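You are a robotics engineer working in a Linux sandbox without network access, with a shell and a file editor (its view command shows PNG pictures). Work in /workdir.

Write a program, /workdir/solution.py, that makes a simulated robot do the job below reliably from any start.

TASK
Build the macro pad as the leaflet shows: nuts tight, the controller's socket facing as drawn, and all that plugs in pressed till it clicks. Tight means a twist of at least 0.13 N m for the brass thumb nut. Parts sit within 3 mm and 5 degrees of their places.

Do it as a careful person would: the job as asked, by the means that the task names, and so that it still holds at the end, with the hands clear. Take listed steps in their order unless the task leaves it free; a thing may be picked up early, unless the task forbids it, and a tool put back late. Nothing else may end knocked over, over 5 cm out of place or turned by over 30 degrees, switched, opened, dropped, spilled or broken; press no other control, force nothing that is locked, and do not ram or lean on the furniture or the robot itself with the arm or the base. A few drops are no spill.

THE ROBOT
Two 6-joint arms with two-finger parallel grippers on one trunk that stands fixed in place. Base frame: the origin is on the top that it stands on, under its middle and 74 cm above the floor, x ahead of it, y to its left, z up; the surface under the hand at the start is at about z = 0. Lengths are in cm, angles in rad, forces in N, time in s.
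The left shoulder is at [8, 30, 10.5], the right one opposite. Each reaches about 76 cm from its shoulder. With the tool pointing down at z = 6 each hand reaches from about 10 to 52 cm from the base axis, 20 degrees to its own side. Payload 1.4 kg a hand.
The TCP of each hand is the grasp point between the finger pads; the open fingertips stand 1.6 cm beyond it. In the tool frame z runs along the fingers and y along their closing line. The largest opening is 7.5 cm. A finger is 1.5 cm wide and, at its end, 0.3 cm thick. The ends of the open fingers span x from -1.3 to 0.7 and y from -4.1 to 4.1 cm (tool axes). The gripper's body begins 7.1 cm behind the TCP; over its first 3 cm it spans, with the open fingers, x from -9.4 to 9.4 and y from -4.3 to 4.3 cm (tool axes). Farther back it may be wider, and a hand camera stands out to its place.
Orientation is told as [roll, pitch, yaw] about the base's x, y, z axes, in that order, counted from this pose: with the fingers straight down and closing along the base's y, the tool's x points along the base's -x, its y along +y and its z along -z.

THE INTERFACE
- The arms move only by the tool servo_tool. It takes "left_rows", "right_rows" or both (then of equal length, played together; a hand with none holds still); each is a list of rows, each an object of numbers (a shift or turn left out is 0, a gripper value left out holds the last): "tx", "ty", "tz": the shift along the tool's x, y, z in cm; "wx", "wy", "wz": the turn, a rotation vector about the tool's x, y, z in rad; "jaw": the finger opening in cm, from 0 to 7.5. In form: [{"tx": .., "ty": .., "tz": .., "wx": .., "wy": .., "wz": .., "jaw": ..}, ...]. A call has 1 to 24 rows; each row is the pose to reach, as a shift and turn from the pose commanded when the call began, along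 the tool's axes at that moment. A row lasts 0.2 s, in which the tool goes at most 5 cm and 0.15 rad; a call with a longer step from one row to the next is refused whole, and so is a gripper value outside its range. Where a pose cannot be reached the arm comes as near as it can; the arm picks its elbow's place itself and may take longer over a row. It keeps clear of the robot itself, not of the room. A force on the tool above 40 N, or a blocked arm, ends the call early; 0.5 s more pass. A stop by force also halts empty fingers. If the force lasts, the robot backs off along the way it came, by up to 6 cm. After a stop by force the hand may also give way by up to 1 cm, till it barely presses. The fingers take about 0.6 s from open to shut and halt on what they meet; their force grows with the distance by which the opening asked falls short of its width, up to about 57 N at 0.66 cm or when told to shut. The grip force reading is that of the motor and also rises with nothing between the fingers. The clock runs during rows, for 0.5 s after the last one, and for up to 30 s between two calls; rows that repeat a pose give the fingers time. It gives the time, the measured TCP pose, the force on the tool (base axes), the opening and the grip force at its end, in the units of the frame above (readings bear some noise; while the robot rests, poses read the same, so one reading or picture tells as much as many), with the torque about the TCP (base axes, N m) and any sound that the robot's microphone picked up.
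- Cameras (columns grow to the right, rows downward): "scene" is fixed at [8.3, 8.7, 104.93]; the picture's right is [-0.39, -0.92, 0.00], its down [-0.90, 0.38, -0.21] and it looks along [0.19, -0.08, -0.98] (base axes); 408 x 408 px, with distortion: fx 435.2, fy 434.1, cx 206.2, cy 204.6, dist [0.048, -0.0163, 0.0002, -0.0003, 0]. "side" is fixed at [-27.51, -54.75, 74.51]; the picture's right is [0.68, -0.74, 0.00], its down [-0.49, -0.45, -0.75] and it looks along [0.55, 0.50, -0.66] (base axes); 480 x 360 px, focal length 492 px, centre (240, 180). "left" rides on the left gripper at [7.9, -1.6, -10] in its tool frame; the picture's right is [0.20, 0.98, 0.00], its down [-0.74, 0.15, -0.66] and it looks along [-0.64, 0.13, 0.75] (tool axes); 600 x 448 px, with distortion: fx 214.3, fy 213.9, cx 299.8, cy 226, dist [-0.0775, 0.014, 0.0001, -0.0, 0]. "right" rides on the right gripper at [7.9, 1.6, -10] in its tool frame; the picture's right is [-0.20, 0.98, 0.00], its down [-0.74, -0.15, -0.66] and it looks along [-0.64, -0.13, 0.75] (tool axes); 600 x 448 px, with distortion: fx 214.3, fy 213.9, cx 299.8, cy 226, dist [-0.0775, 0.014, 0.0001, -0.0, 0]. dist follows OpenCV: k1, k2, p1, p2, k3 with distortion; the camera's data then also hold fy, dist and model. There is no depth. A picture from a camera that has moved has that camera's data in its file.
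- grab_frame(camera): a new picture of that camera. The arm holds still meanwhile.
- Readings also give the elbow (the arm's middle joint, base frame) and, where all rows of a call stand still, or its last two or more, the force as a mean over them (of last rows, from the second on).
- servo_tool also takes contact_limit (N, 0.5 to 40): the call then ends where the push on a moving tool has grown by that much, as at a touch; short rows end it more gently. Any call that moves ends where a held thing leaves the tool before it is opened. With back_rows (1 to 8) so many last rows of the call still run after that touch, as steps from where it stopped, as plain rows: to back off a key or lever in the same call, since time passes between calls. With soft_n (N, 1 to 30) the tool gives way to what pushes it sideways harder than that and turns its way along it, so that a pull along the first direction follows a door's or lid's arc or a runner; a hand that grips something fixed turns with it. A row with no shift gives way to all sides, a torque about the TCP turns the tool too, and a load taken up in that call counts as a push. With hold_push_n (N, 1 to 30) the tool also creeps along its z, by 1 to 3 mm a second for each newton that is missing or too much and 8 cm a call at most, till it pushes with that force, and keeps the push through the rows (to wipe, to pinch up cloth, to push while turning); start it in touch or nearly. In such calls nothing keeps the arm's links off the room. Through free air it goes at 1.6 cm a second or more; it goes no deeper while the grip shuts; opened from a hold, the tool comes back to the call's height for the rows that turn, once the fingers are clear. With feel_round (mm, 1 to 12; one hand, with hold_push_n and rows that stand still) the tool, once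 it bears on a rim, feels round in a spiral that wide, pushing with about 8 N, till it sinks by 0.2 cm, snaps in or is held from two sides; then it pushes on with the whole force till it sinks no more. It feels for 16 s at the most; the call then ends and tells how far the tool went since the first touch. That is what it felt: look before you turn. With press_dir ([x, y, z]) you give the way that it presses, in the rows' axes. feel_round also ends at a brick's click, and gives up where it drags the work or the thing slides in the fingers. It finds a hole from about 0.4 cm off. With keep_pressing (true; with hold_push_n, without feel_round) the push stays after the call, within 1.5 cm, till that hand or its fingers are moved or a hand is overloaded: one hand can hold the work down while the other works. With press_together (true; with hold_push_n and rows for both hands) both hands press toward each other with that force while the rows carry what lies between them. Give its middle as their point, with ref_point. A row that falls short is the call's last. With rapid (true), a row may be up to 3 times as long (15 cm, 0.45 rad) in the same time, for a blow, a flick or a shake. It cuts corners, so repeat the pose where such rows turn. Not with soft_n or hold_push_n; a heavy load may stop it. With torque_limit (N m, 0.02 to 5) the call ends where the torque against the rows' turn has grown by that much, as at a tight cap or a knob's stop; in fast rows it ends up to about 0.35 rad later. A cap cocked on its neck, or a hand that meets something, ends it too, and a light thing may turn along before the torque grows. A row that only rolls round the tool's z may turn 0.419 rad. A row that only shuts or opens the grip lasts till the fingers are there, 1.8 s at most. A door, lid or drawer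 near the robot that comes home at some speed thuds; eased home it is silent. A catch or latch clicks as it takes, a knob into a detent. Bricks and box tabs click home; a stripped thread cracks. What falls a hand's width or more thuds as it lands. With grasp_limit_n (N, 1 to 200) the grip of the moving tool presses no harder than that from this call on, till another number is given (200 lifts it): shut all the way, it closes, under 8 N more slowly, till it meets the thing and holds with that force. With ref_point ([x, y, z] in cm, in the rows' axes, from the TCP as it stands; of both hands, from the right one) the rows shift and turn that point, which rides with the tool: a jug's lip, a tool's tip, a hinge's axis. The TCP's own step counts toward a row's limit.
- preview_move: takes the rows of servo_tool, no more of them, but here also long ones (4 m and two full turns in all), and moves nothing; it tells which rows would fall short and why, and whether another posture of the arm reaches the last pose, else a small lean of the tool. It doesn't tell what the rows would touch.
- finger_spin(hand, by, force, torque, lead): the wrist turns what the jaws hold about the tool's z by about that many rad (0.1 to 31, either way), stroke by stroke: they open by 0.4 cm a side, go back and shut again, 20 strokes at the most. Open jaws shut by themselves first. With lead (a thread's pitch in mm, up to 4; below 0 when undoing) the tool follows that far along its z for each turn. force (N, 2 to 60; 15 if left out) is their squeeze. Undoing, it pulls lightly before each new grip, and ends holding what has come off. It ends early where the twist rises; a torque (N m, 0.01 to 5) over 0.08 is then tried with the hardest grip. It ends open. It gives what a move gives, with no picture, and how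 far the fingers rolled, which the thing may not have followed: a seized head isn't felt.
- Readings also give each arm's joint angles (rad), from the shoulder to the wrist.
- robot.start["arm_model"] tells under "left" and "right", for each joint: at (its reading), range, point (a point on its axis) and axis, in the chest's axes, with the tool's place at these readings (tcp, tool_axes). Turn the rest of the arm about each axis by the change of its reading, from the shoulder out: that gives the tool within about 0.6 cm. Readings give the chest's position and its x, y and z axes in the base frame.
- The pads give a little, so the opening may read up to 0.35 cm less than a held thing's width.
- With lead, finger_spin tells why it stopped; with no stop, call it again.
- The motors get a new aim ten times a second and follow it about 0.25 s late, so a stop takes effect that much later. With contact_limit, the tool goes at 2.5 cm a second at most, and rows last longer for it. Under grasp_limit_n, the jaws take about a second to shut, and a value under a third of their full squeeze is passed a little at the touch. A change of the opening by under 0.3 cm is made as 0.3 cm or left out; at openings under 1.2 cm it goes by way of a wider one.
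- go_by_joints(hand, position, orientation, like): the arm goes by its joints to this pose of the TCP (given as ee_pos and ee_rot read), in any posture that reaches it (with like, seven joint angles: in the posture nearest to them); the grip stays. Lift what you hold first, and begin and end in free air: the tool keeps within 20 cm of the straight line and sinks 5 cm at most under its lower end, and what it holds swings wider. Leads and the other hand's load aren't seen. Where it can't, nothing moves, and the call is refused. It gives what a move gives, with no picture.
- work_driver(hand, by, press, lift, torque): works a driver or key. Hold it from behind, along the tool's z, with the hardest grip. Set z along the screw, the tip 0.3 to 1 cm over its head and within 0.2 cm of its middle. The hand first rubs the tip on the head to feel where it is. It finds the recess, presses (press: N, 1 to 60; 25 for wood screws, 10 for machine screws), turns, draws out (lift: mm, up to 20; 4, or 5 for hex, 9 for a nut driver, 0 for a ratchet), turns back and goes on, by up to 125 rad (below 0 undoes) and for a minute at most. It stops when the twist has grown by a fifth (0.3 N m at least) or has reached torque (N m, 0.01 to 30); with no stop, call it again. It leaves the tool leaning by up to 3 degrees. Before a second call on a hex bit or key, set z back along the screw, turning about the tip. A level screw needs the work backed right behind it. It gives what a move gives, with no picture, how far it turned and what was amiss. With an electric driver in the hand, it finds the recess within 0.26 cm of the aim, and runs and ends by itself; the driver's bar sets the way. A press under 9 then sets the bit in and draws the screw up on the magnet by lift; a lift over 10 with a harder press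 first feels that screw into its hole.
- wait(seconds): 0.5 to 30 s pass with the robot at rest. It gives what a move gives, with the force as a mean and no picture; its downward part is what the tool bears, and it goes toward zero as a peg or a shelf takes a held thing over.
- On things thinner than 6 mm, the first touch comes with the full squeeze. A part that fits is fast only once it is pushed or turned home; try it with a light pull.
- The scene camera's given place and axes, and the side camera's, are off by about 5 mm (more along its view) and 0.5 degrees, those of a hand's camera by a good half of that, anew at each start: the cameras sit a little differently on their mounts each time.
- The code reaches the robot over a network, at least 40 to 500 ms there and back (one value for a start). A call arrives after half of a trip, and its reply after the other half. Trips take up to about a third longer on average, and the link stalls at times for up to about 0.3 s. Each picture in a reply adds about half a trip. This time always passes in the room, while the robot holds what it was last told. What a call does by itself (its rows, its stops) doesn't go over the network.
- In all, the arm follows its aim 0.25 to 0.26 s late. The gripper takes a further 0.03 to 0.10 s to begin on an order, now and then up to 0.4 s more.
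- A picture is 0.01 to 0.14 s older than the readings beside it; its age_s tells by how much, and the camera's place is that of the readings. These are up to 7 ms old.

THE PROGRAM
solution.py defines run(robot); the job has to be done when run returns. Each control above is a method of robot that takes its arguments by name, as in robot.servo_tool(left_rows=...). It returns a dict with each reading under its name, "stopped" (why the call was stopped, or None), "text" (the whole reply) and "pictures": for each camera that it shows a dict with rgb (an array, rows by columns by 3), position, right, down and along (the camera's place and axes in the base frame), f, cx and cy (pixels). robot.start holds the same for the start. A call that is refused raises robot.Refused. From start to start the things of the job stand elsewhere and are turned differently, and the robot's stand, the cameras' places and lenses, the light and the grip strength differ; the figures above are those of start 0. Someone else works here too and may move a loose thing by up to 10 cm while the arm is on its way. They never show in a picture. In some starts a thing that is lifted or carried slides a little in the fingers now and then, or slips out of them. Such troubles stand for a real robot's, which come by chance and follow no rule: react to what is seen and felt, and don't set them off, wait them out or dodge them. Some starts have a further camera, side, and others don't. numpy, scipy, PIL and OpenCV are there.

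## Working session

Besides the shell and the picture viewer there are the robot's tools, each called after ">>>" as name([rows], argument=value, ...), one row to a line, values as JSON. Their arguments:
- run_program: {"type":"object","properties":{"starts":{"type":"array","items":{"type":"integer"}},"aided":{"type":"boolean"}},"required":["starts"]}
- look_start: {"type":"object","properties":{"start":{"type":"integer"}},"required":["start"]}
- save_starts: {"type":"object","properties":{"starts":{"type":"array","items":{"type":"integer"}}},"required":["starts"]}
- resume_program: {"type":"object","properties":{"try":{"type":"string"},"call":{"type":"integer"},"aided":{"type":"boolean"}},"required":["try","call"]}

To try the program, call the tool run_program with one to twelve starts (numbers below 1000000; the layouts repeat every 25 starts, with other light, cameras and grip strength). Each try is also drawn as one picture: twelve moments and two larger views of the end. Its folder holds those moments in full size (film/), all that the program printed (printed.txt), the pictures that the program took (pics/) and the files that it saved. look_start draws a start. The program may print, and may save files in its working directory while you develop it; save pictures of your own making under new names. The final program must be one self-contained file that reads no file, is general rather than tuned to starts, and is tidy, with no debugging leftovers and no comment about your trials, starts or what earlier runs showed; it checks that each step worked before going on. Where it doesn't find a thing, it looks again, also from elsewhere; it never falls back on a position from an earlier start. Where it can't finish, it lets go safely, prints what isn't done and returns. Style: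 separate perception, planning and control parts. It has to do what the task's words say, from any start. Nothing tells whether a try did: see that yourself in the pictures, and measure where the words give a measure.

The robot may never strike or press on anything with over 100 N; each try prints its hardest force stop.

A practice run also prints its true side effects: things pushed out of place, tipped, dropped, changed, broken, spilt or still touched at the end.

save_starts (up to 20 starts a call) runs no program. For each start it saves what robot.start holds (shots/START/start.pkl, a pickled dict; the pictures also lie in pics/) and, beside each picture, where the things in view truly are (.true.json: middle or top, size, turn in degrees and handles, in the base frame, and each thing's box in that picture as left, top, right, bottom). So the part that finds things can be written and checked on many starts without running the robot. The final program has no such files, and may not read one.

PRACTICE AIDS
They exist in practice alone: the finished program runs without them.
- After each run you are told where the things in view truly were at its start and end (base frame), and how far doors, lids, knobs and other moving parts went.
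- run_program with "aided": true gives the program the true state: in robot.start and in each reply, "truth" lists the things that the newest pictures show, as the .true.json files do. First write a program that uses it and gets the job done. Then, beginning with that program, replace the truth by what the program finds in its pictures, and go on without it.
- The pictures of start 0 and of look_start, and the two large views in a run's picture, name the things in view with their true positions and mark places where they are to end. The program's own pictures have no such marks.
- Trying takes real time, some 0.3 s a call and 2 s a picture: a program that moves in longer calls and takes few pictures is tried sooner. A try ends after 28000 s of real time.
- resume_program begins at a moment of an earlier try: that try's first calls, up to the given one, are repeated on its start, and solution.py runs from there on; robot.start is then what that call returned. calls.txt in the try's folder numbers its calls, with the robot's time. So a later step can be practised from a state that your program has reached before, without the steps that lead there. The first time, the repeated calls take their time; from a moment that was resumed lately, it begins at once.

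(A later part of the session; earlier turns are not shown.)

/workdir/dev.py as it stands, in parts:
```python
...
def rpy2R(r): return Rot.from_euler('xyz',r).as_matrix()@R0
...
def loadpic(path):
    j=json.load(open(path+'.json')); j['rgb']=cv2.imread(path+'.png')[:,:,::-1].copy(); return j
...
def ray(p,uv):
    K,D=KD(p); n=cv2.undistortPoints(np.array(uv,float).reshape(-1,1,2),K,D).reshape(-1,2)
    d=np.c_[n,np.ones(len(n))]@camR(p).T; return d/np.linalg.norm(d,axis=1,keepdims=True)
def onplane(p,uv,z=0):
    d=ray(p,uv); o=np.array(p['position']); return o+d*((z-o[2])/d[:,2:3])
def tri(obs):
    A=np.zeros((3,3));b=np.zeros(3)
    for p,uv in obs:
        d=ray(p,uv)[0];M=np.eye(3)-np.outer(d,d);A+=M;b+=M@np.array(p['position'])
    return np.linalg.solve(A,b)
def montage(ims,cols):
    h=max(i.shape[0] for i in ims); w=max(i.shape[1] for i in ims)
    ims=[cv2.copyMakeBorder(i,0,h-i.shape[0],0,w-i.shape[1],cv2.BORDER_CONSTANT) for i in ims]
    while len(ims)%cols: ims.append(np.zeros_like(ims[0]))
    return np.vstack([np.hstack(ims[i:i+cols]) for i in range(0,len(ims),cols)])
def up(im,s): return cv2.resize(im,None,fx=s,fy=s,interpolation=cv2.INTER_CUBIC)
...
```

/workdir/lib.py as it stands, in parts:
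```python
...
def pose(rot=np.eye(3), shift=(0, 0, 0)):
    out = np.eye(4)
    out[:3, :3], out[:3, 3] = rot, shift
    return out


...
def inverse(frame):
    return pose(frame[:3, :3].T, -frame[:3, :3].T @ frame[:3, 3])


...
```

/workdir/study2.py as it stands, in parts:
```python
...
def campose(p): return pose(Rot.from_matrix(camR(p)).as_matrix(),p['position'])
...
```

```bash
cd /workdir; cat runs/006_start0/printed.txt | sed 's/  */ /g' | cut -c1-150
```

```text
[0 0 0] [0 0 0] moved [-0.3 0. -0.1] err mm [ 0. 1.6 -0.8] [9. 8. 2.] [0.6, 0.8, -0.2]
[0 0 0] [0 0 0] moved [-0.1 -0.1 0. ] err mm [-0.1 1.5 -0.8] [9. 8. 2.] [0.6, 1.1, 0.7]
[0.7 0. 0. ] [0 0 0] moved [ 0.1 -0.4 0. ] err mm [-0.7 1.1 -0.8] [ 8. 10. 2.] [0.9, 0.0, -0.7]
[0.7 0. 0. ] [0 0 0] moved [0.2 0.1 0. ] err mm [-1.2 1.2 -0.8] [9. 8. 2.] [0.7, 0.7, -0.6]
[0.7 0. 0. ] [0 0 0] moved [ 0.7 -0.6 0. ] err mm [-1.2 0.6 -0.8] [ 7. 9. -1.] [-1.3, -1.8, -1.0]
[0.7 0. 0. ] [0 0 0] moved [0.3 0.3 0.4] err mm [-1.6 0.9 -0.4] [ 9. 7. -2.] [-1.3, 0.3, 0.0]
[0.7 0. 0. ] [0 0 0] moved [0. 0. 0.] err mm [-2.3 0.9 -0.4] [ 9. 7. -2.] [-0.2, 0.0, -1.0]
[-0.7 -0. -0. ] [0 0 0] moved [0. 0. 0.1] err mm [-1.6 0.9 -0.3] [ 9. 7. -2.] [-0.6, -0.4, -0.2]
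[-0.7 -0. -0. ] [0 0 0] moved [-0.3 1. -0.2] err mm [-1.2 1.9 -0.5] [10. 5. -0.] [0.3, -0.2, 0.9]
[-0.7 -0. -0. ] [0 0 0] moved [ 0.3 -0.8 0.8] err mm [-0.2 1.1 0.3] [5. 1. 2.] [1.5, 1.6, 0.3]
[-0.7 -0. -0. ] [0 0 0] moved [-0.1 0. -0.2] err mm [0.4 1.1 0.1] [4. 3. 2.] [0.7, 0.5, 0.0]
[-0.7 -0. -0. ] [0 0 0] moved [-1. 0.2 -0.6] err mm [ 0.1 1.3 -0.5] [4. 5. 2.] [1.6, 1.2, 0.4]
[-0.7 -0. -0. ] [0 0 0] moved [-0.1 -0.2 -0.1] err mm [ 0.7 1.1 -0.6] [2. 6. 2.] [2.2, 0.0, -0.2]
[-0.7 -0. -0. ] [0 0 0] moved [-0.9 -1. -0.2] err mm [ 0.5 0.1 -0.8] [-1. 9. -0.] [2.1, 1.0, 0.8]
[0. 0.7 0. ] [0 0 0] moved [-0.4 1. -0.6] err mm [ 0.1 0.4 -1.4] [1. 8. 2.] [0.8, 0.7, 0.4]
[0. 0.7 0. ] [0 0 0] moved [0.1 0. 0. ] err mm [ 0.2 -0.3 -1.4] [1. 8. 2.] [0.0, 0.3, -1.0]
[0. 0.7 0. ] [0 0 0] moved [-0.7 0.6 0.1] err mm [-0.5 -0.4 -1.3] [1. 8. 2.] [0.7, 0.2, -0.1]
[0. 0.7 0. ] [0 0 0] moved [-0.6 1.3 0.3] err mm [-1.1 0.2 -1. ] [1. 8. 2.] [0.5, -0.6, -0.9]
[0. 0.7 0. ] [0 0 0] moved [-0.8 0.6 0. ] err mm [-1.9 0.1 -1. ] [1. 8. 2.] [-0.4, -1.1, -0.5]
[-0. -0.7 -0. ] [0 0 0] moved [ 0.3 -0.3 0. ] err mm [-1.6 0.5 -1. ] [1. 8. 2.] [0.1, 0.6, -0.1]
[-0. -0.7 -0. ] [0 0 0] moved [ 0.6 -1. 0. ] err mm [-1. 0.2 -1. ] [ 2. 8. -0.] [0.3, 0.4, 0.6]
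[-0. -0.7 -0. ] [0 0 0] moved [-0.1 0.1 0. ] err mm [-1.1 1. -1. ] [ 2. 8. -0.] [-0.1, 0.7, 0.7]
[-0. -0.7 -0. ] [0 0 0] moved [-0.2 0.3 -0.2] err mm [-1.3 2. -1.2] [-1. 9. 2.] [-0.7, -0.3, -1.1]
[-0. -0.7 -0. ] [0 0 0] moved [ 1.1 -1.2 0. ] err mm [-0.2 1.5 -1.2] [ 1. 8. -1.] [0.3, 0.5, -0.3]
[-0. -0.7 -0. ] [0 0 0] moved [-0.4 -0.2 0.1] err mm [-0.6 2. -1.1] [ 1. 8. -1.] [1.0, -0.2, -0.4]
[-0. -0.7 -0. ] [0 0 0] moved [ 0.6 -0.4 0. ] err mm [ 0. 2.3 -1.1] [ 1. 8. -1.] [0.5, 0.5, -0.6]
[0. 0. 0.7] [0 0 0] moved [-0.4 -0.2 1.1] err mm [-0.4 2.1 -0.7] [ 1. 6. -1.] [0.7, 0.3, -0.1]
[0. 0. 0.7] [0 0 0] moved [-0.1 -0.1 0.1] err mm [-0.5 2. -1.3] [ 1. 6. -1.] [0.6, -0.2, 0.3]
[0. 0. 0.7] [0 0 0] moved [0.1 0. 0. ] err mm [-0.4 2. -2. ] [ 1. 6. -1.] [1.0, 0.7, -0.2]
[0. 0. 0.7] [0 0 0] moved [-0.5 -0.3 -0.3] err mm [-0.9 1.7 -3. ] [-0. 7. -1.] [-0.8, 0.7, 0.2]
[0. 0. 0.7] [0 0 0] moved [ 0.1 -1.3 0.9] err mm [-0.8 0.4 -2.8] [-1. 10. -2.] [0.2, 0.9, -0.6]
[-0. -0. -0.7] [0 0 0] moved [ 0.1 0.5 -0.2] err mm [-0.7 0.9 -2.3] [-0. 8. -2.] [1.1, 0.8, 0.1]
[-0. -0. -0.7] [0 0 0] moved [0. 0. 0.1] err mm [-0.7 0.9 -1.5] [-0. 8. -2.] [0.7, 0.4, -0.2]
[-0. -0. -0.7] [0 0 0] moved [-0.1 -0.1 -0.2] err mm [-0.8 0.8 -1. ] [-0. 8. -2.] [-0.1, 0.4, -1.0]
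[-0. -0. -0.7] [0 0 0] moved [ 0.4 -0.3 -0.2] err mm [-0.4 0.5 -0.5] [-0. 8. -2.] [0.9, 0.8, 0.2]
[-0. -0. -0.7] [0 0 0] moved [-0.1 0.2 -0.9] err mm [-0.5 0.7 -0.7] [-0. 7. -1.] [0.0, 0.5, 0.4]
[-0. -0. -0.7] [0 0 0] moved [-0.1 0. 0. ] err mm [-0.6 0.7 0. ] [-0. 7. -1.] [0.9, -0.3, 0.3]
[-0. -0. -0.7] [0 0 0] moved [ 0.1 1.3 -0.2] err mm [-0.5 2. 0.5] [2. 5. 2.] [1.8, 0.8, 0.4]
[0 0 0] [0. 0. 6.] moved [-0.1 -1.3 -1.4] err mm [-0.6 0.7 -0.9] [-2. 5. 0.] [1.2, -1.0, -0.2]
[0 0 0] [0. 0. 6.] moved [-0.1 -0.1 -0.1] err mm [-0.7 0.6 -1. ] [-2. 7. -8.] [0.7, 0.5, 0.6]
[0 0 0] [0. 0. 6.] moved [ 0.2 -1.1 0.4] err mm [-0.5 -0.5 -0.6] [ 0. 9. -4.] [-0.5, 0.0, -0.7]
[0 0 0] [0. 0. 6.] moved [ 0.4 0.1 -0.5] err mm [-0.1 -0.4 -1.1] [-5. 3. -4.] [0.0, 1.0, 0.0]
[0 0 0] [ 0. 0. -6.] moved [-0.4 0. -0.4] err mm [-0.5 -0.4 -1.5] [-2. 5. -2.] [0.1, 1.0, -0.1]
[0 0 0] [ 0. 0. -6.] moved [-0.1 -0.1 0. ] err mm [-0.6 -0.5 -1.5] [-3. 4. 4.] [1.1, 0.7, 1.0]
[0 0 0] [ 0. 0. -6.] moved [-0.3 0.3 0.3] err mm [-0.9 -0.2 -1.2] [-4. 6. 5.] [-0.1, 0.3, 0.8]
[0 0 0] [ 0. 0. -6.] moved [ 0.3 -0.1 0.2] err mm [-0.6 -0.3 -1. ] [-1. 3. 7.] [1.2, 0.0, 0.6]
[0 0 0] [ 0. 0. -6.] moved [-0.3 0. 0. ] err mm [-0.9 -0.3 -1. ] [-3. 5. 9.] [-0.1, 0.2, -0.4]
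[ 0 0 -10] [0 0 0] moved [ 0.6 0.8 -6.8] err mm [-0.3 0.5 2.2] [ 2. -0. 7.] [0.1, -0.5, 0.5]
[ 0 0 -10] [0 0 0] moved [ 0.2 -0.8 -9.3] err mm [-0.1 -0.3 2.9] [0. 0. 7.] [-1.1, -1.4, 0.1]
[ 0 0 -10] [0 0 0] moved [ -0.3 0.3 -10.3] err mm [-0.4 0. 2.6] [2. 1. 5.] [0.6, 0.5, -0.3]
[ 0 0 10] [0 0 0] moved [-0.5 0.8 6.3] err mm [-0.9 0.8 -1.1] [-1. 4. 6.] [0.2, 0.8, -0.8]
[ 0 0 10] [0 0 0] moved [ 0.1 -1.2 8.5] err mm [-0.8 -0.4 -2.6] [-5. 8. 4.] [0.3, -0.3, 0.2]
[ 0 0 10] [0 0 0] moved [ 0.4 0.4 10. ] err mm [-0.4 0. -2.6] [-5. 8. 4.] [-0.3, 0.4, -0.8]
[ 0 50 0] [0 0 0] moved [ 0.1 50.2 1.8] err mm [-0.3 0.2 -0.8] [ 5. -2. 2.] [-1.3, -1.4, -0.5]
[0 0 0] [0 0 0] moved [0.5 0. 0.1] err mm [ 0.2 0.2 -0.7] [ 6. -1. 2.] [-1.2, -0.8, -0.1]
[ 0 -50 0] [0 0 0] moved [ -1.7 -49.4 0.2] err mm [-1.5 0.8 -0.5] [-5. 10. 1.] [1.6, 1.7, 1.0]
[0 0 0] [0 0 0] moved [-0.2 0. -0.2] err mm [-1.7 0.8 -0.7] [-6. 10. -1.] [1.1, 0.4, -0.6]
[50 0 0] [0 0 0] moved [51.6 -0.3 1.3] err mm [-0.1 0.5 0.6] [ 1. -4. -1.] [-3.6, -1.0, 0.1]
[0 0 0] [0 0 0] moved [0.5 0.4 0. ] err mm [0.4 0.9 0.6] [ 4. -6. -1.] [-1.5, 0.5, -0.4]
[-50 0 0] [0 0 0] moved [-49.2 -1.9 -2. ] err mm [ 1.2 -1. -1.4] [-4. 6. 3.] [2.9, 1.4, 1.3]
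[0 0 0] [0 0 0] moved [-0.4 -0.2 -0.4] err mm [ 0.8 -1.2 -1.8] [-7. 9. 2.] [0.3, 1.3, -0.2]
Traceback (most recent call last):
 File "solution.py", line 28, in run
 robot.go_by_joints(hand='left',position=[29,14,11],orientation=[0,0.0,-1.57])
 ~~~~~~~~~~~~~~~~~~^^^^^^^^^^^^^^^^^^^^^^^^^^^^^^^^^^^^^^^^^^^^^^^^^^^^^^^^^^^
Refused: it found no way there; nothing moved
```

```bash
cd /workdir
python3 -c "
from dev import *
ims=[]
for i in range(1,21):
    im=cv2.imread(f'shots/{i}/pics/000_right.png')[:300]; im=cv2.resize(im,None,fx=.75,fy=.75,interpolation=cv2.INTER_AREA); cv2.putText(im,str(i),(5,20),0,.7,(0,255,255),2); ims.append(im)
cv2.imwrite('v/a.png',montage(ims,4))
"
```

```text
(no output)
```

View /workdir/v/a.png

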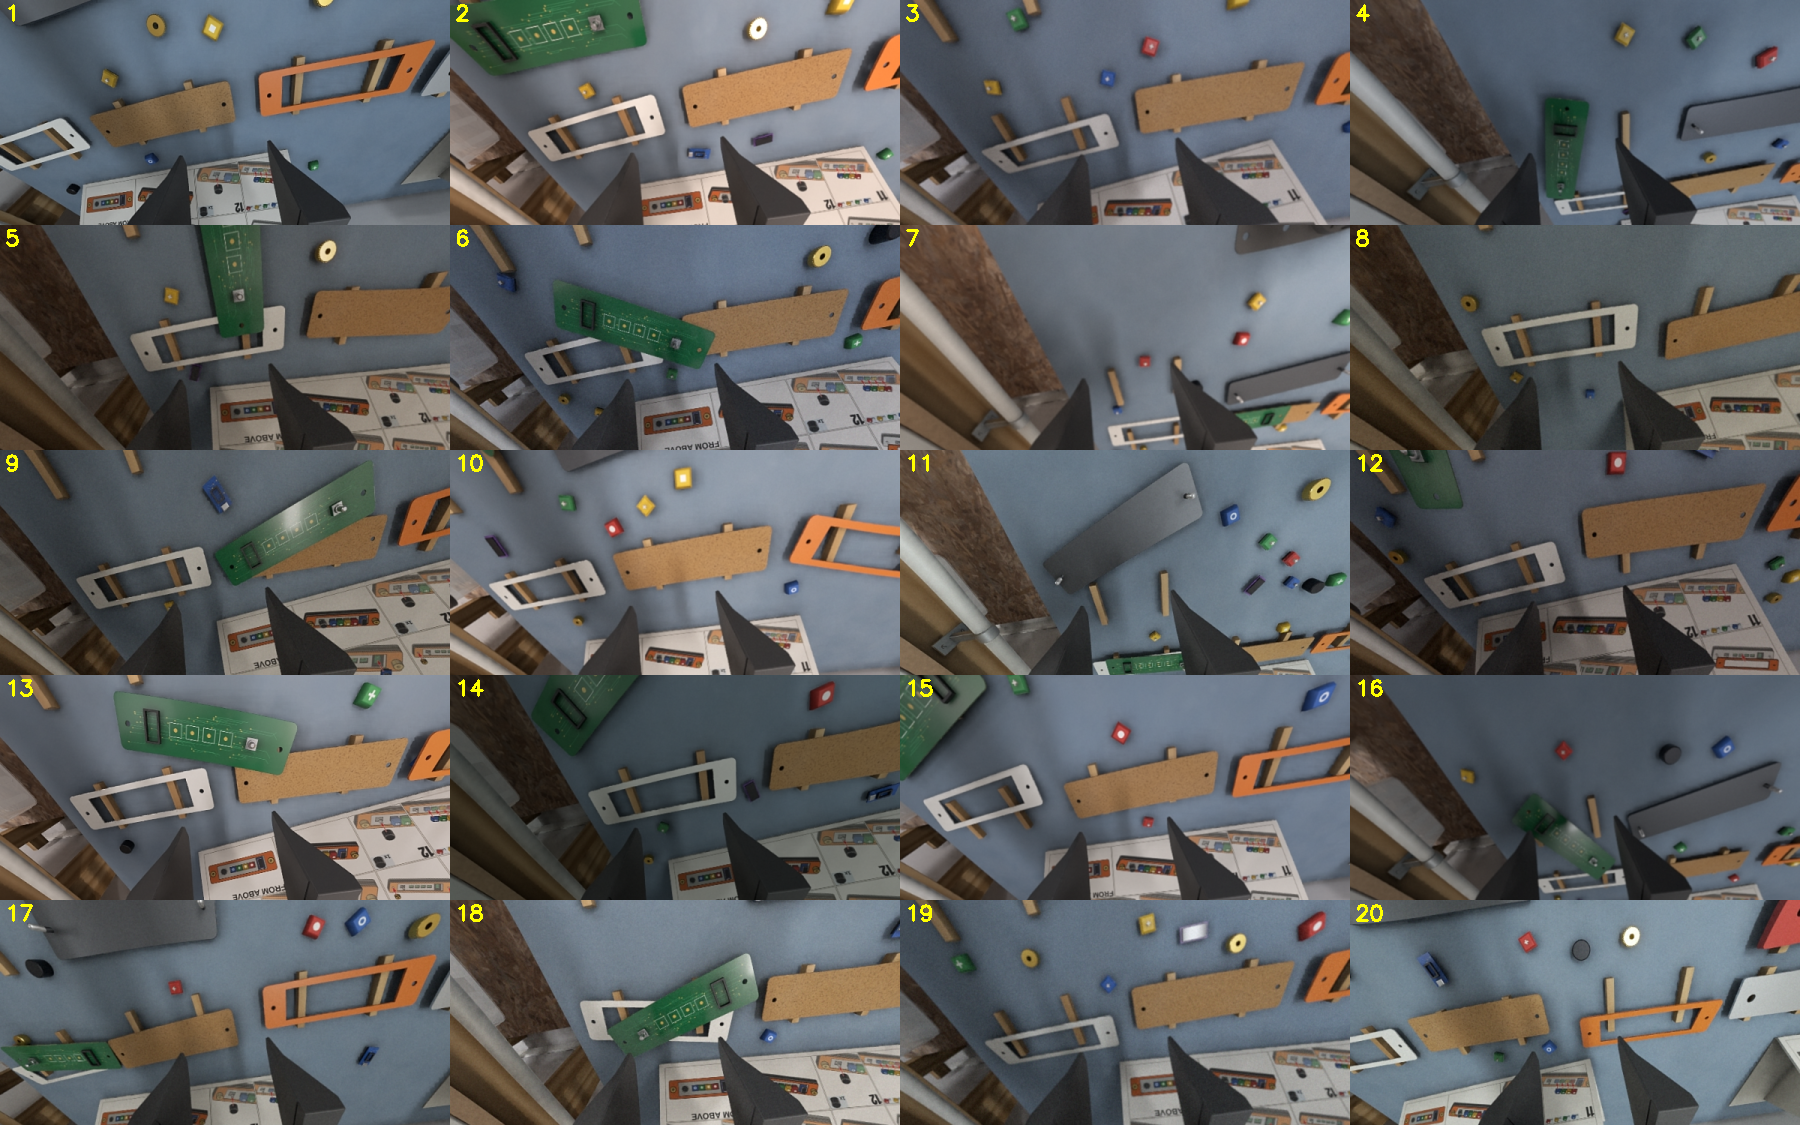

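```bash
cd /workdir; cat > solution.py <<'E'
import sys; sys.path.insert(0,'/workdir')
from dev import *
def run(robot):
    L=[]
    robot.go_by_joints(hand='right',position=[30,-8,7],orientation=[0,0,0])
    robot.go_by_joints(hand='left',position=[25,9,5],orientation=[0,-0.2,-0.3])
    def shot(jaw):
        r=robot.servo_tool(right_rows=[{'jaw':jaw}]*3,left_rows=[{'jaw':7.5}]*3)
        r['pictures']={**robot.grab_frame(camera='right')['pictures'],**robot.grab_frame(camera='left')['pictures']}; L.append(r); print(r['right_width'],r['left_width'],r['stopped'])
    for jaw in (7.5,5.6,3.5,1.8,0): shot(jaw)
    robot.go_by_joints(hand='right',position=[30,-8,7],orientation=[0,0,-1.0])
    for jaw in (0,3.5,7.5): shot(jaw)
    robot.go_by_joints(hand='right',position=[20,-25,7],orientation=[0,0.5,1.0])
    for jaw in (7.5,5.6,3.5,1.8,0): shot(jaw)
    pickle.dump(L,open('log.pkl','wb'))
E
```

```text
(no output)
```

>>> run_program(starts=[0])

```text
start 0: the program ran to its end; ended at 33 s after 43 calls; force stops 0; side effects: none; picture: runs/007_start0/film.png
truly, at the start (base frame, cm): macro pad base middle [16.6, -5.4, 1.6], turned 5.0 degrees; cork sheet middle [39.6, -8.0, 1.3], turned -90.0 degrees; green circuit board middle [28.8, -26.6, 2.4], turned -23.0 degrees; white spacer middle [39.1, -31.6, 1.3], turned -87.0 degrees; macro pad switch plate middle [24.5, 13.0, 1.4], turned -87.0 degrees; orange top frame middle [39.6, 15.5, 1.4], turned -90.0 degrees; brass thumb nut middle [46.7, -38.0, 0.7], turned -114.0 degrees; brass thumb nut middle [30.6, 11.4, 0.7], turned 44.0 degrees; blue controller board middle [28.1, -15.5, 0.6], turned -151.0 degrees; small display middle [7.1, 9.0, 0.5], turned 38.0 degrees; red key switch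 middle [46.5, -28.1, 0.8], turned 164.0 degrees; yellow key switch middle [21.0, -17.4, 0.8], turned 162.0 degrees; green key switch middle [31.6, 3.0, 0.8], turned -57.0 degrees; blue key switch middle [33.3, -10.3, 0.8], turned -74.0 degrees; red keycap middle [17.5, 5.0, 0.6], turned 142.0 degrees; yellow keycap middle [33.3, -2.3, 0.6], turned 136.0 degrees
truly, at the end (base frame, cm): macro pad base middle [16.6, -5.4, 1.6], turned 5.0 degrees; cork sheet middle [39.6, -8.0, 1.3], turned -90.0 degrees; green circuit board middle [28.8, -26.6, 2.4], turned -23.0 degrees; white spacer middle [39.1, -31.6, 1.3], turned -87.0 degrees; macro pad switch plate middle [24.5, 13.0, 1.4], turned -87.0 degrees; orange top frame middle [39.6, 15.5, 1.4], turned -90.0 degrees; brass thumb nut middle [46.7, -38.0, 0.7], turned -114.0 degrees; brass thumb nut middle [30.6, 11.4, 0.7], turned 44.0 degrees; blue controller board middle [28.1, -15.5, 0.6], turned -151.0 degrees; small display middle [7.1, 9.0, 0.5], turned 38.0 degrees; red key switch middle [46.5, -28.1, 0.8], turned 164.0 degrees; yellow key switch middle [21.0, -17.4, 0.8], turned 162.0 degrees; green key switch middle [31.6, 3.0, 0.8], turned -57.0 degrees; blue key switch middle [33.3, -10.3, 0.8], turned -74.0 degrees; red keycap middle [17.5, 5.0, 0.6], turned 142.0 degrees; yellow keycap middle [33.3, -2.3, 0.6], turned 136.0 degrees
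7.5 7.5 None
5.6 7.5 None
3.5 7.5 None
1.8 7.5 None
0.0 7.5 None
0.0 7.5 None
3.5 7.5 None
7.5 7.5 None
7.5 7.5 None
5.6 7.5 None
3.5 7.5 None
1.8 7.5 None
0.0 7.5 None
```

```bash
cd /workdir; python3 -c "
from dev import *
L=pickle.load(open('runs/007_start0/log.pkl','rb'))
g=lambda i,h:(255*(L[i]['pictures'][h]['rgb'][:,:,::-1]/255.)**.6).astype(np.uint8)
cv2.imwrite('v/a.png',montage([g(0,'left'),g(4,'left'),g(7,'left'),g(1,'right'),g(3,'right'),g(4,'right')],3))
"
```

```text
(no output)
```

View /workdir/v/a.png

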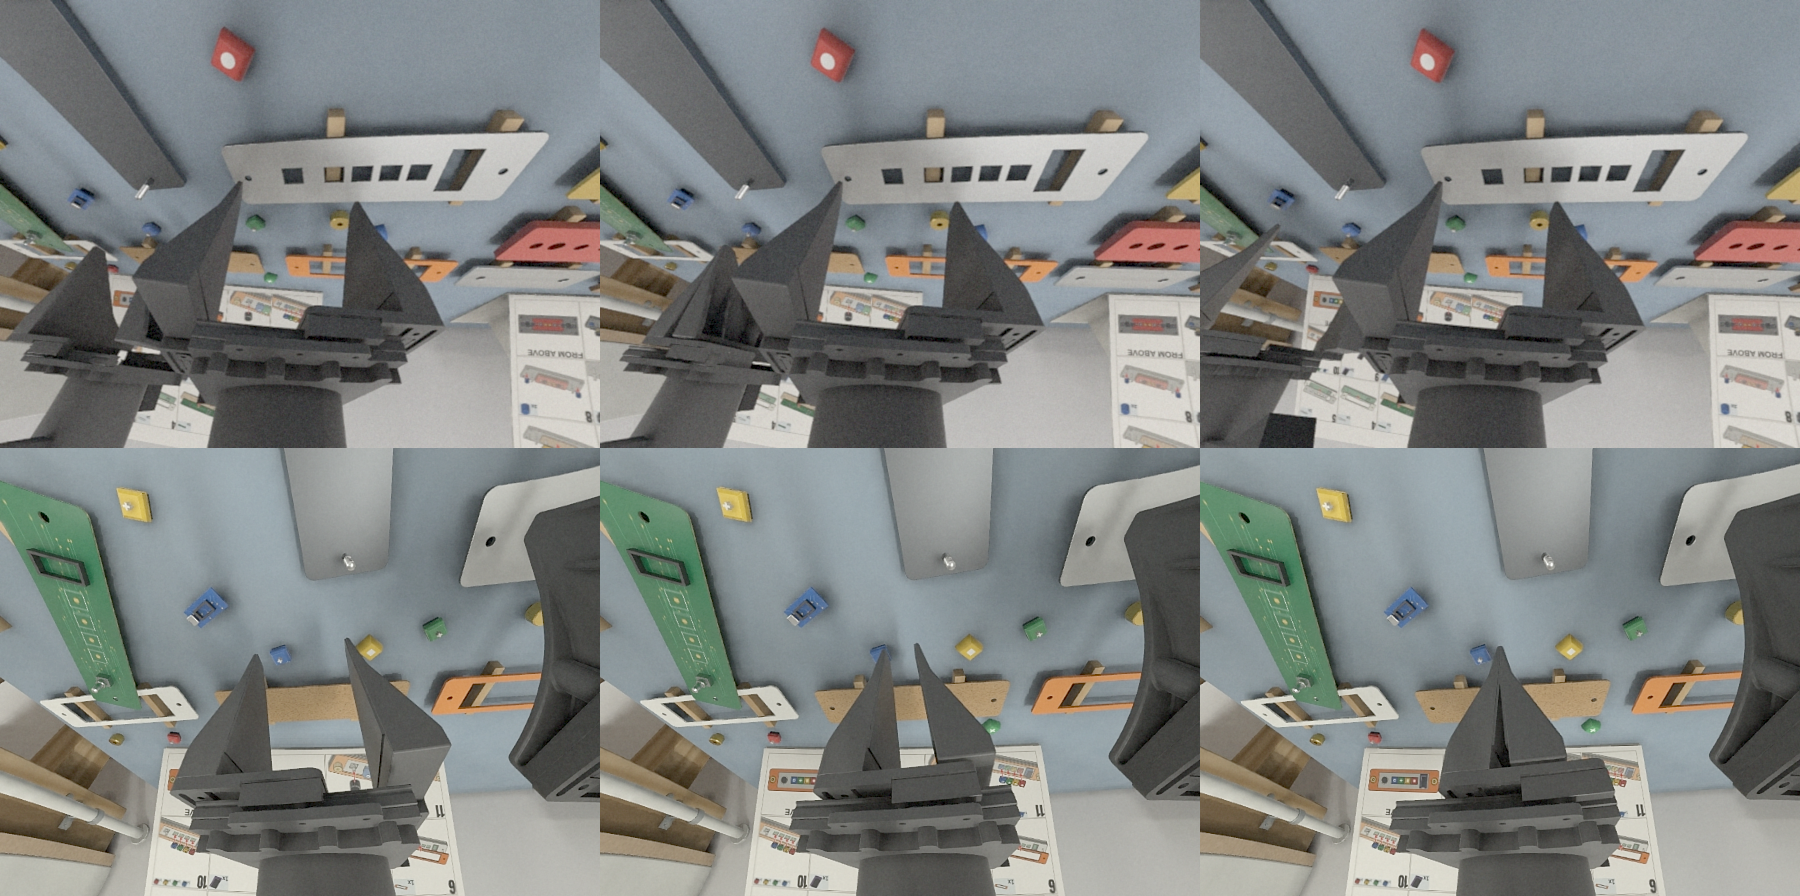

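```bash
cd /workdir; python3 -c "
from dev import *
L=pickle.load(open('runs/007_start0/log.pkl','rb'))
g=lambda i,h:(255*np.clip(L[i]['pictures'][h]['rgb'][:,:,::-1]/200.,0,1)**.6).astype(np.uint8)
def z(im,x0,y0,w,h,s):
    o=up(im[y0:y0+h,x0:x0+w],s)
    for x in range((x0//20+1)*20,x0+w,20): cv2.line(o,(int((x-x0+.5)*s),0),(int((x-x0+.5)*s),8),(0,255,255)); cv2.putText(o,str(x),(int((x-x0)*s)-10,20),0,.35,(0,255,255))
    for y in range((y0//20+1)*20,y0+h,20): cv2.line(o,(0,int((y-y0+.5)*s)),(8,int((y-y0+.5)*s)),(0,255,255)); cv2.putText(o,str(y),(10,int((y-y0)*s)+5),0,.35,(0,255,255))
    return o
cv2.imwrite('v/a.png',np.vstack([np.hstack([z(g(8,'right'),140,170,350,200,3),z(g(0,'left'),0,230,140,200,3)]),np.hstack([z(g(11,'right'),140,170,350,200,3),z(g(7,'left'),0,200,140,200,3)])]))
"
```

```text
(no output)
```

View /workdir/v/a.png

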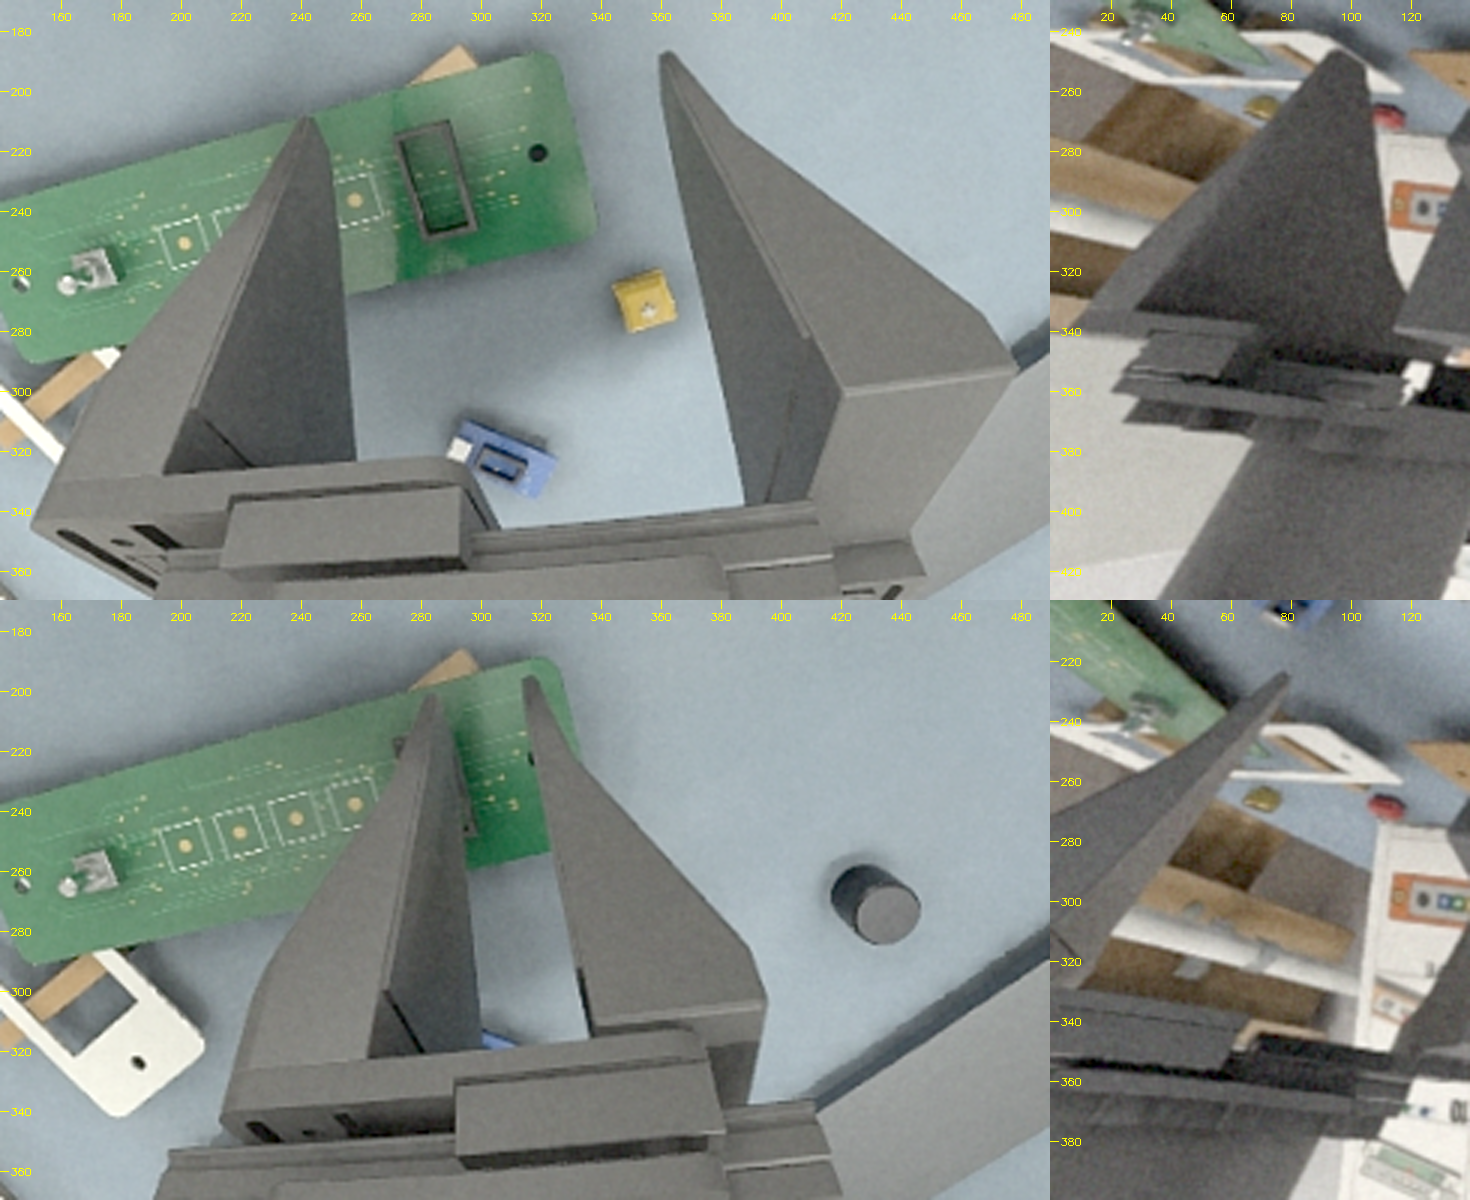

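```bash
cd /workdir; cat > fing.py <<'E'
from dev import *
from lib import *
from study2 import campose
np.set_printoptions(precision=2,suppress=True)
L=pickle.load(open('runs/007_start0/log.pkl','rb'))
r=L[8]; p=r['pictures']['right']; W=pose(rpy2R(r['right_ee_rot']),r['right_ee_pos']); C=inverse(W)@campose(p); print(C)
def cam(dy):
    q=dict(p); q['position']=C[:3,3]-[0,dy,0]; q['right'],q['down'],q['along']=C[:3,:3].T; return q
def t(name,s,a,b): print(name,tri([(cam(s*3.75),a),(cam(s*.9),b)]))
t('tip in',1,(360.2,187.8),(314.2,196.2)); t('tip out',1,(363.5,186.8),(317.2,195.2)); t('knee',1,(385.2,211.2),(332.2,222.8)); t('outer',1,(467.2,273.8),(388.8,284.5)); t('corner',1,(478.2,293.2),(395.2,302.8))
t('L tip out',-1,(240.5,208.8),(282.2,201.8)); t('L tip in',-1,(243.8,208.8),(285.5,201.2)); t('L far',-1,(248.8,222.8),(291.2,216.2)); t('L padend',-1,(204.5,305.5),(268.2,299.5)); t('L base',-1,(150.5,344.5),(212.8,341.8))
def ony(name,s,uv,y=0):
    q=cam(s*3.75); d=ray(q,uv)[0]; o=q['position']; print(name,o+d*(y-o[1])/d[1])
for n,uv in dict(Ltip=(243.8,208.8),Lfar=(248.8,222.8),Lfar2=(253,265),Lfar3=(258.5,322),Lnear=(228,250),Lpad=(204.5,305.5),Lpad2=(224,325)).items(): ony(n,-1,uv)
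for n,uv in dict(Rtip=(360.2,187.8),Rfar=(360.5,203),Rfar2=(387.5,337),Rpad=(407,282),Rbase=(420.5,299.5)).items(): ony(n,1,uv)
E
python3 fing.py
```

```text
[[ -0.2   -0.74  -0.64   7.84]
 [  0.98  -0.15  -0.13   1.51]
 [ -0.    -0.66   0.75 -10.06]
 [  0.     0.     0.     1.  ]]
tip in [0.47 0.02 1.22]
tip out [0.52 0.22 1.2 ]
knee [ 0.27  0.83 -1.21]
outer [ 0.56  2.49 -5.62]
corner [ 0.41  2.52 -6.32]
L tip out [ 0.4  -0.26  1.31]
L tip in [ 0.36 -0.05  1.33]
L far [-0.34  0.18  0.61]
L padend [ 0.42 -0.41 -5.57]
L base [ 0.17 -2.55 -7.02]
Ltip [0.42 0.   1.22]
Lfar [-0.63  0.    1.01]
Lfar2 [-2.48  0.   -1.16]
Lfar3 [-4.76  0.   -3.99]
Lnear [ 0.61  0.   -2.61]
Lpad [ 0.95  0.   -5.89]
Lpad2 [-0.83  0.   -5.9 ]
Rtip [0.56 0.   1.12]
Rfar [-0.61  0.    1.16]
Rfar2 [-4.66  0.   -5.6 ]
Rpad [ 1.43  0.   -6.14]
Rbase [ 1.89  0.   -7.04]
```

```bash
cd /workdir
python3 -c "
from dev import *
cv2.imwrite('v/a.png',montage([up(cv2.imread('shots/5/pics/000_scene.png'),2),up(cv2.imread('shots/5/pics/000_side.png'),2)],2))
"
```

```text
(no output)
```

View /workdir/v/a.png

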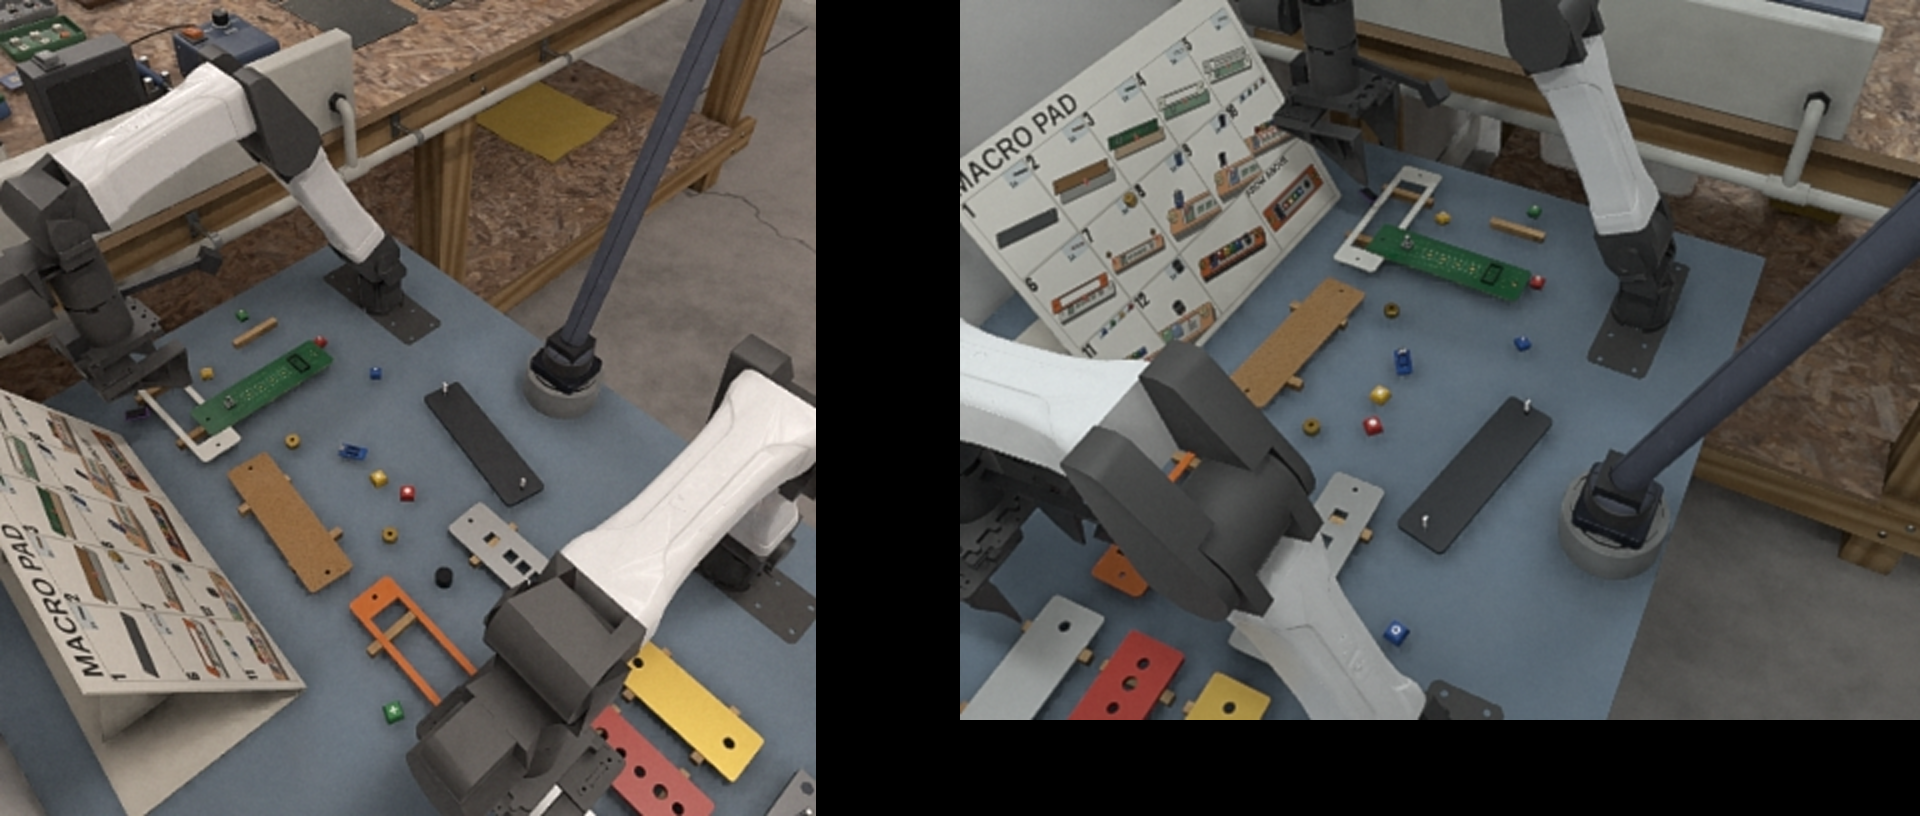

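```bash
cd /workdir; cat > col.py <<'E'
from dev import *
np.set_printoptions(precision=1,suppress=True,linewidth=200)
a=loadpic('shots/5/pics/000_scene'); b=loadpic('shots/5/pics/000_side')
f=lambda p,q: tri([(a,np.array(p)/2),(b,(np.array(q)-[960,0])/2)])
print('board top',f((350,42),(1880,37)),'gland',f((340,98),(1817,100)),'pipe T',f((352,172),(1797,188)))
print('table edge',onplane(b,(np.array([[1763,258],[1400,158],[1610,718]])-[960,0])/2))
print('mount',onplane(b,(np.array([[1589,361],[1643,375],[1688,266]])-[960,0])/2))
print('leaflet',onplane(a,np.array([[305,688],[135,815]])/2))
print('mast',f((578,338),(1628,475)))
# table colour over starts
for i in range(0,28,2):
  s=pickle.load(open(f'shots/{i}/start.pkl','rb')); o=[]
  for h in('right','left'):
    im=cv2.GaussianBlur(s['pictures'][h]['rgb'],(0,0),1.5)[:150].reshape(-1,3).astype(float)+1; m=(im[:,2]>im[:,0]*1.03)&(im[:,1]>im[:,0]); t=im[m]
    lb=np.log(t[:,2]/t[:,0])*100; lg=np.log(t[:,1]**2/t[:,0]/t[:,2])*50
    o.append(f"{np.median(t,0)} b/r {np.percentile(lb,[5,50,95])} g {np.percentile(lg,[5,50,95])}")
  print(i,*o)
E
python3 col.py
```

```text
board top [ -7.6 -52.   27. ] gland [ -3.7 -50.1  20.1] pipe T [ -4.9 -50.1   7.5]
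table edge [[ -3.9 -45.4   0. ]
 [ 45.9 -44.2   0. ]
 [ -4.9  17.    0. ]]
mount [[ 10.1 -20.2   0. ]
 [  3.9 -20.8   0. ]
 [  4.1 -40.    0. ]]
leaflet [[50.6  8.6  0. ]
 [69.2  7.2  0. ]]
mast [ 0.6  0.7 11.2]
0 [ 92. 105. 109.] b/r [ 8.3 17.  31.4] g [ 3.1  4.1 56.4] [ 83.  92. 100.] b/r [13.5 19.7 22.3] g [-0.7  1.2  2.5]
2 [128. 132. 141.] b/r [ 6.9 10.6 21.6] g [-2.2 -1.4 54.2] [115. 122. 134.] b/r [11.9 15.4 17.4] g [-2.7 -1.6 -0.8]
4 [ 84.  98. 114.] b/r [15.1 30.3 32.5] g [-1.5 -0.3  0.7] [ 89.  99. 111.] b/r [ 7.1 26.8 29.2] g [-2.  -0.   1.3]
6 [ 87.  99. 116.] b/r [24.7 29.3 49.5] g [-2.7 -1.3 58.7] [ 83.  94. 111.] b/r [11.5 31.7 34.2] g [-3.8 -2.  -0.6]
8 [84. 93. 97.] b/r [10.9 13.7 15.4] g [1.9 3.  4.1] [69. 76. 80.] b/r [11.  15.7 17.7] g [0.3 2.  2.9]
10 [127. 135. 147.] b/r [12.3 14.7 16.3] g [-1.6 -0.7 -0. ] [ 89.  95. 102.] b/r [10.9 14.3 16.5] g [-1.5 -0.2  0.8]
12 [76. 81. 91.] b/r [ 9.  18.  21.1] g [-3.2 -1.8 24.8] [ 90.  99. 113.] b/r [17.7 22.5 24.4] g [-3.4 -2.  -1.1]
14 [63. 74. 81.] b/r [12.5 26.  29.7] g [ 2.8  4.1 49.2] [ 92. 105. 113.] b/r [ 5.8 22.9 24.9] g [0.1 1.8 2.8]
16 [72. 82. 91.] b/r [21.5 23.7 25.6] g [-1.   0.1  0.8] [ 91. 100. 108.] b/r [13.4 18.1 20.4] g [-1.   0.4  1.5]
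18 [115. 128. 139.] b/r [ 8.9 19.5 22. ] g [-0.   0.9 27.4] [105. 119. 130.] b/r [ 6.4 24.9 26.7] g [-1.2  0.4  1.3]
20 [115. 133. 145.] b/r [ 8.5 22.9 25.5] g [1.2 2.6 3.5] [106. 120. 129.] b/r [14.7 19.9 22. ] g [1.4 2.7 3.5]
22 [ 84.  96. 107.] b/r [16.5 23.7 25.7] g [0.1 1.2 2.4] [ 90.  99. 111.] b/r [14.5 22.6 24.7] g [-2.1 -0.6  0.2]
24 [81. 91. 97.] b/r [10.1 18.7 33. ] g [ 2.  3. 56.] [ 96. 105. 114.] b/r [13.4 18.2 20. ] g [-1.1  0.1  0.9]
26 [ 89. 102. 113.] b/r [12.3 24.3 26.5] g [0.7 1.9 2.8] [ 96. 106. 113.] b/r [12.6 17.4 19.7] g [0.8 1.8 2.8]
```

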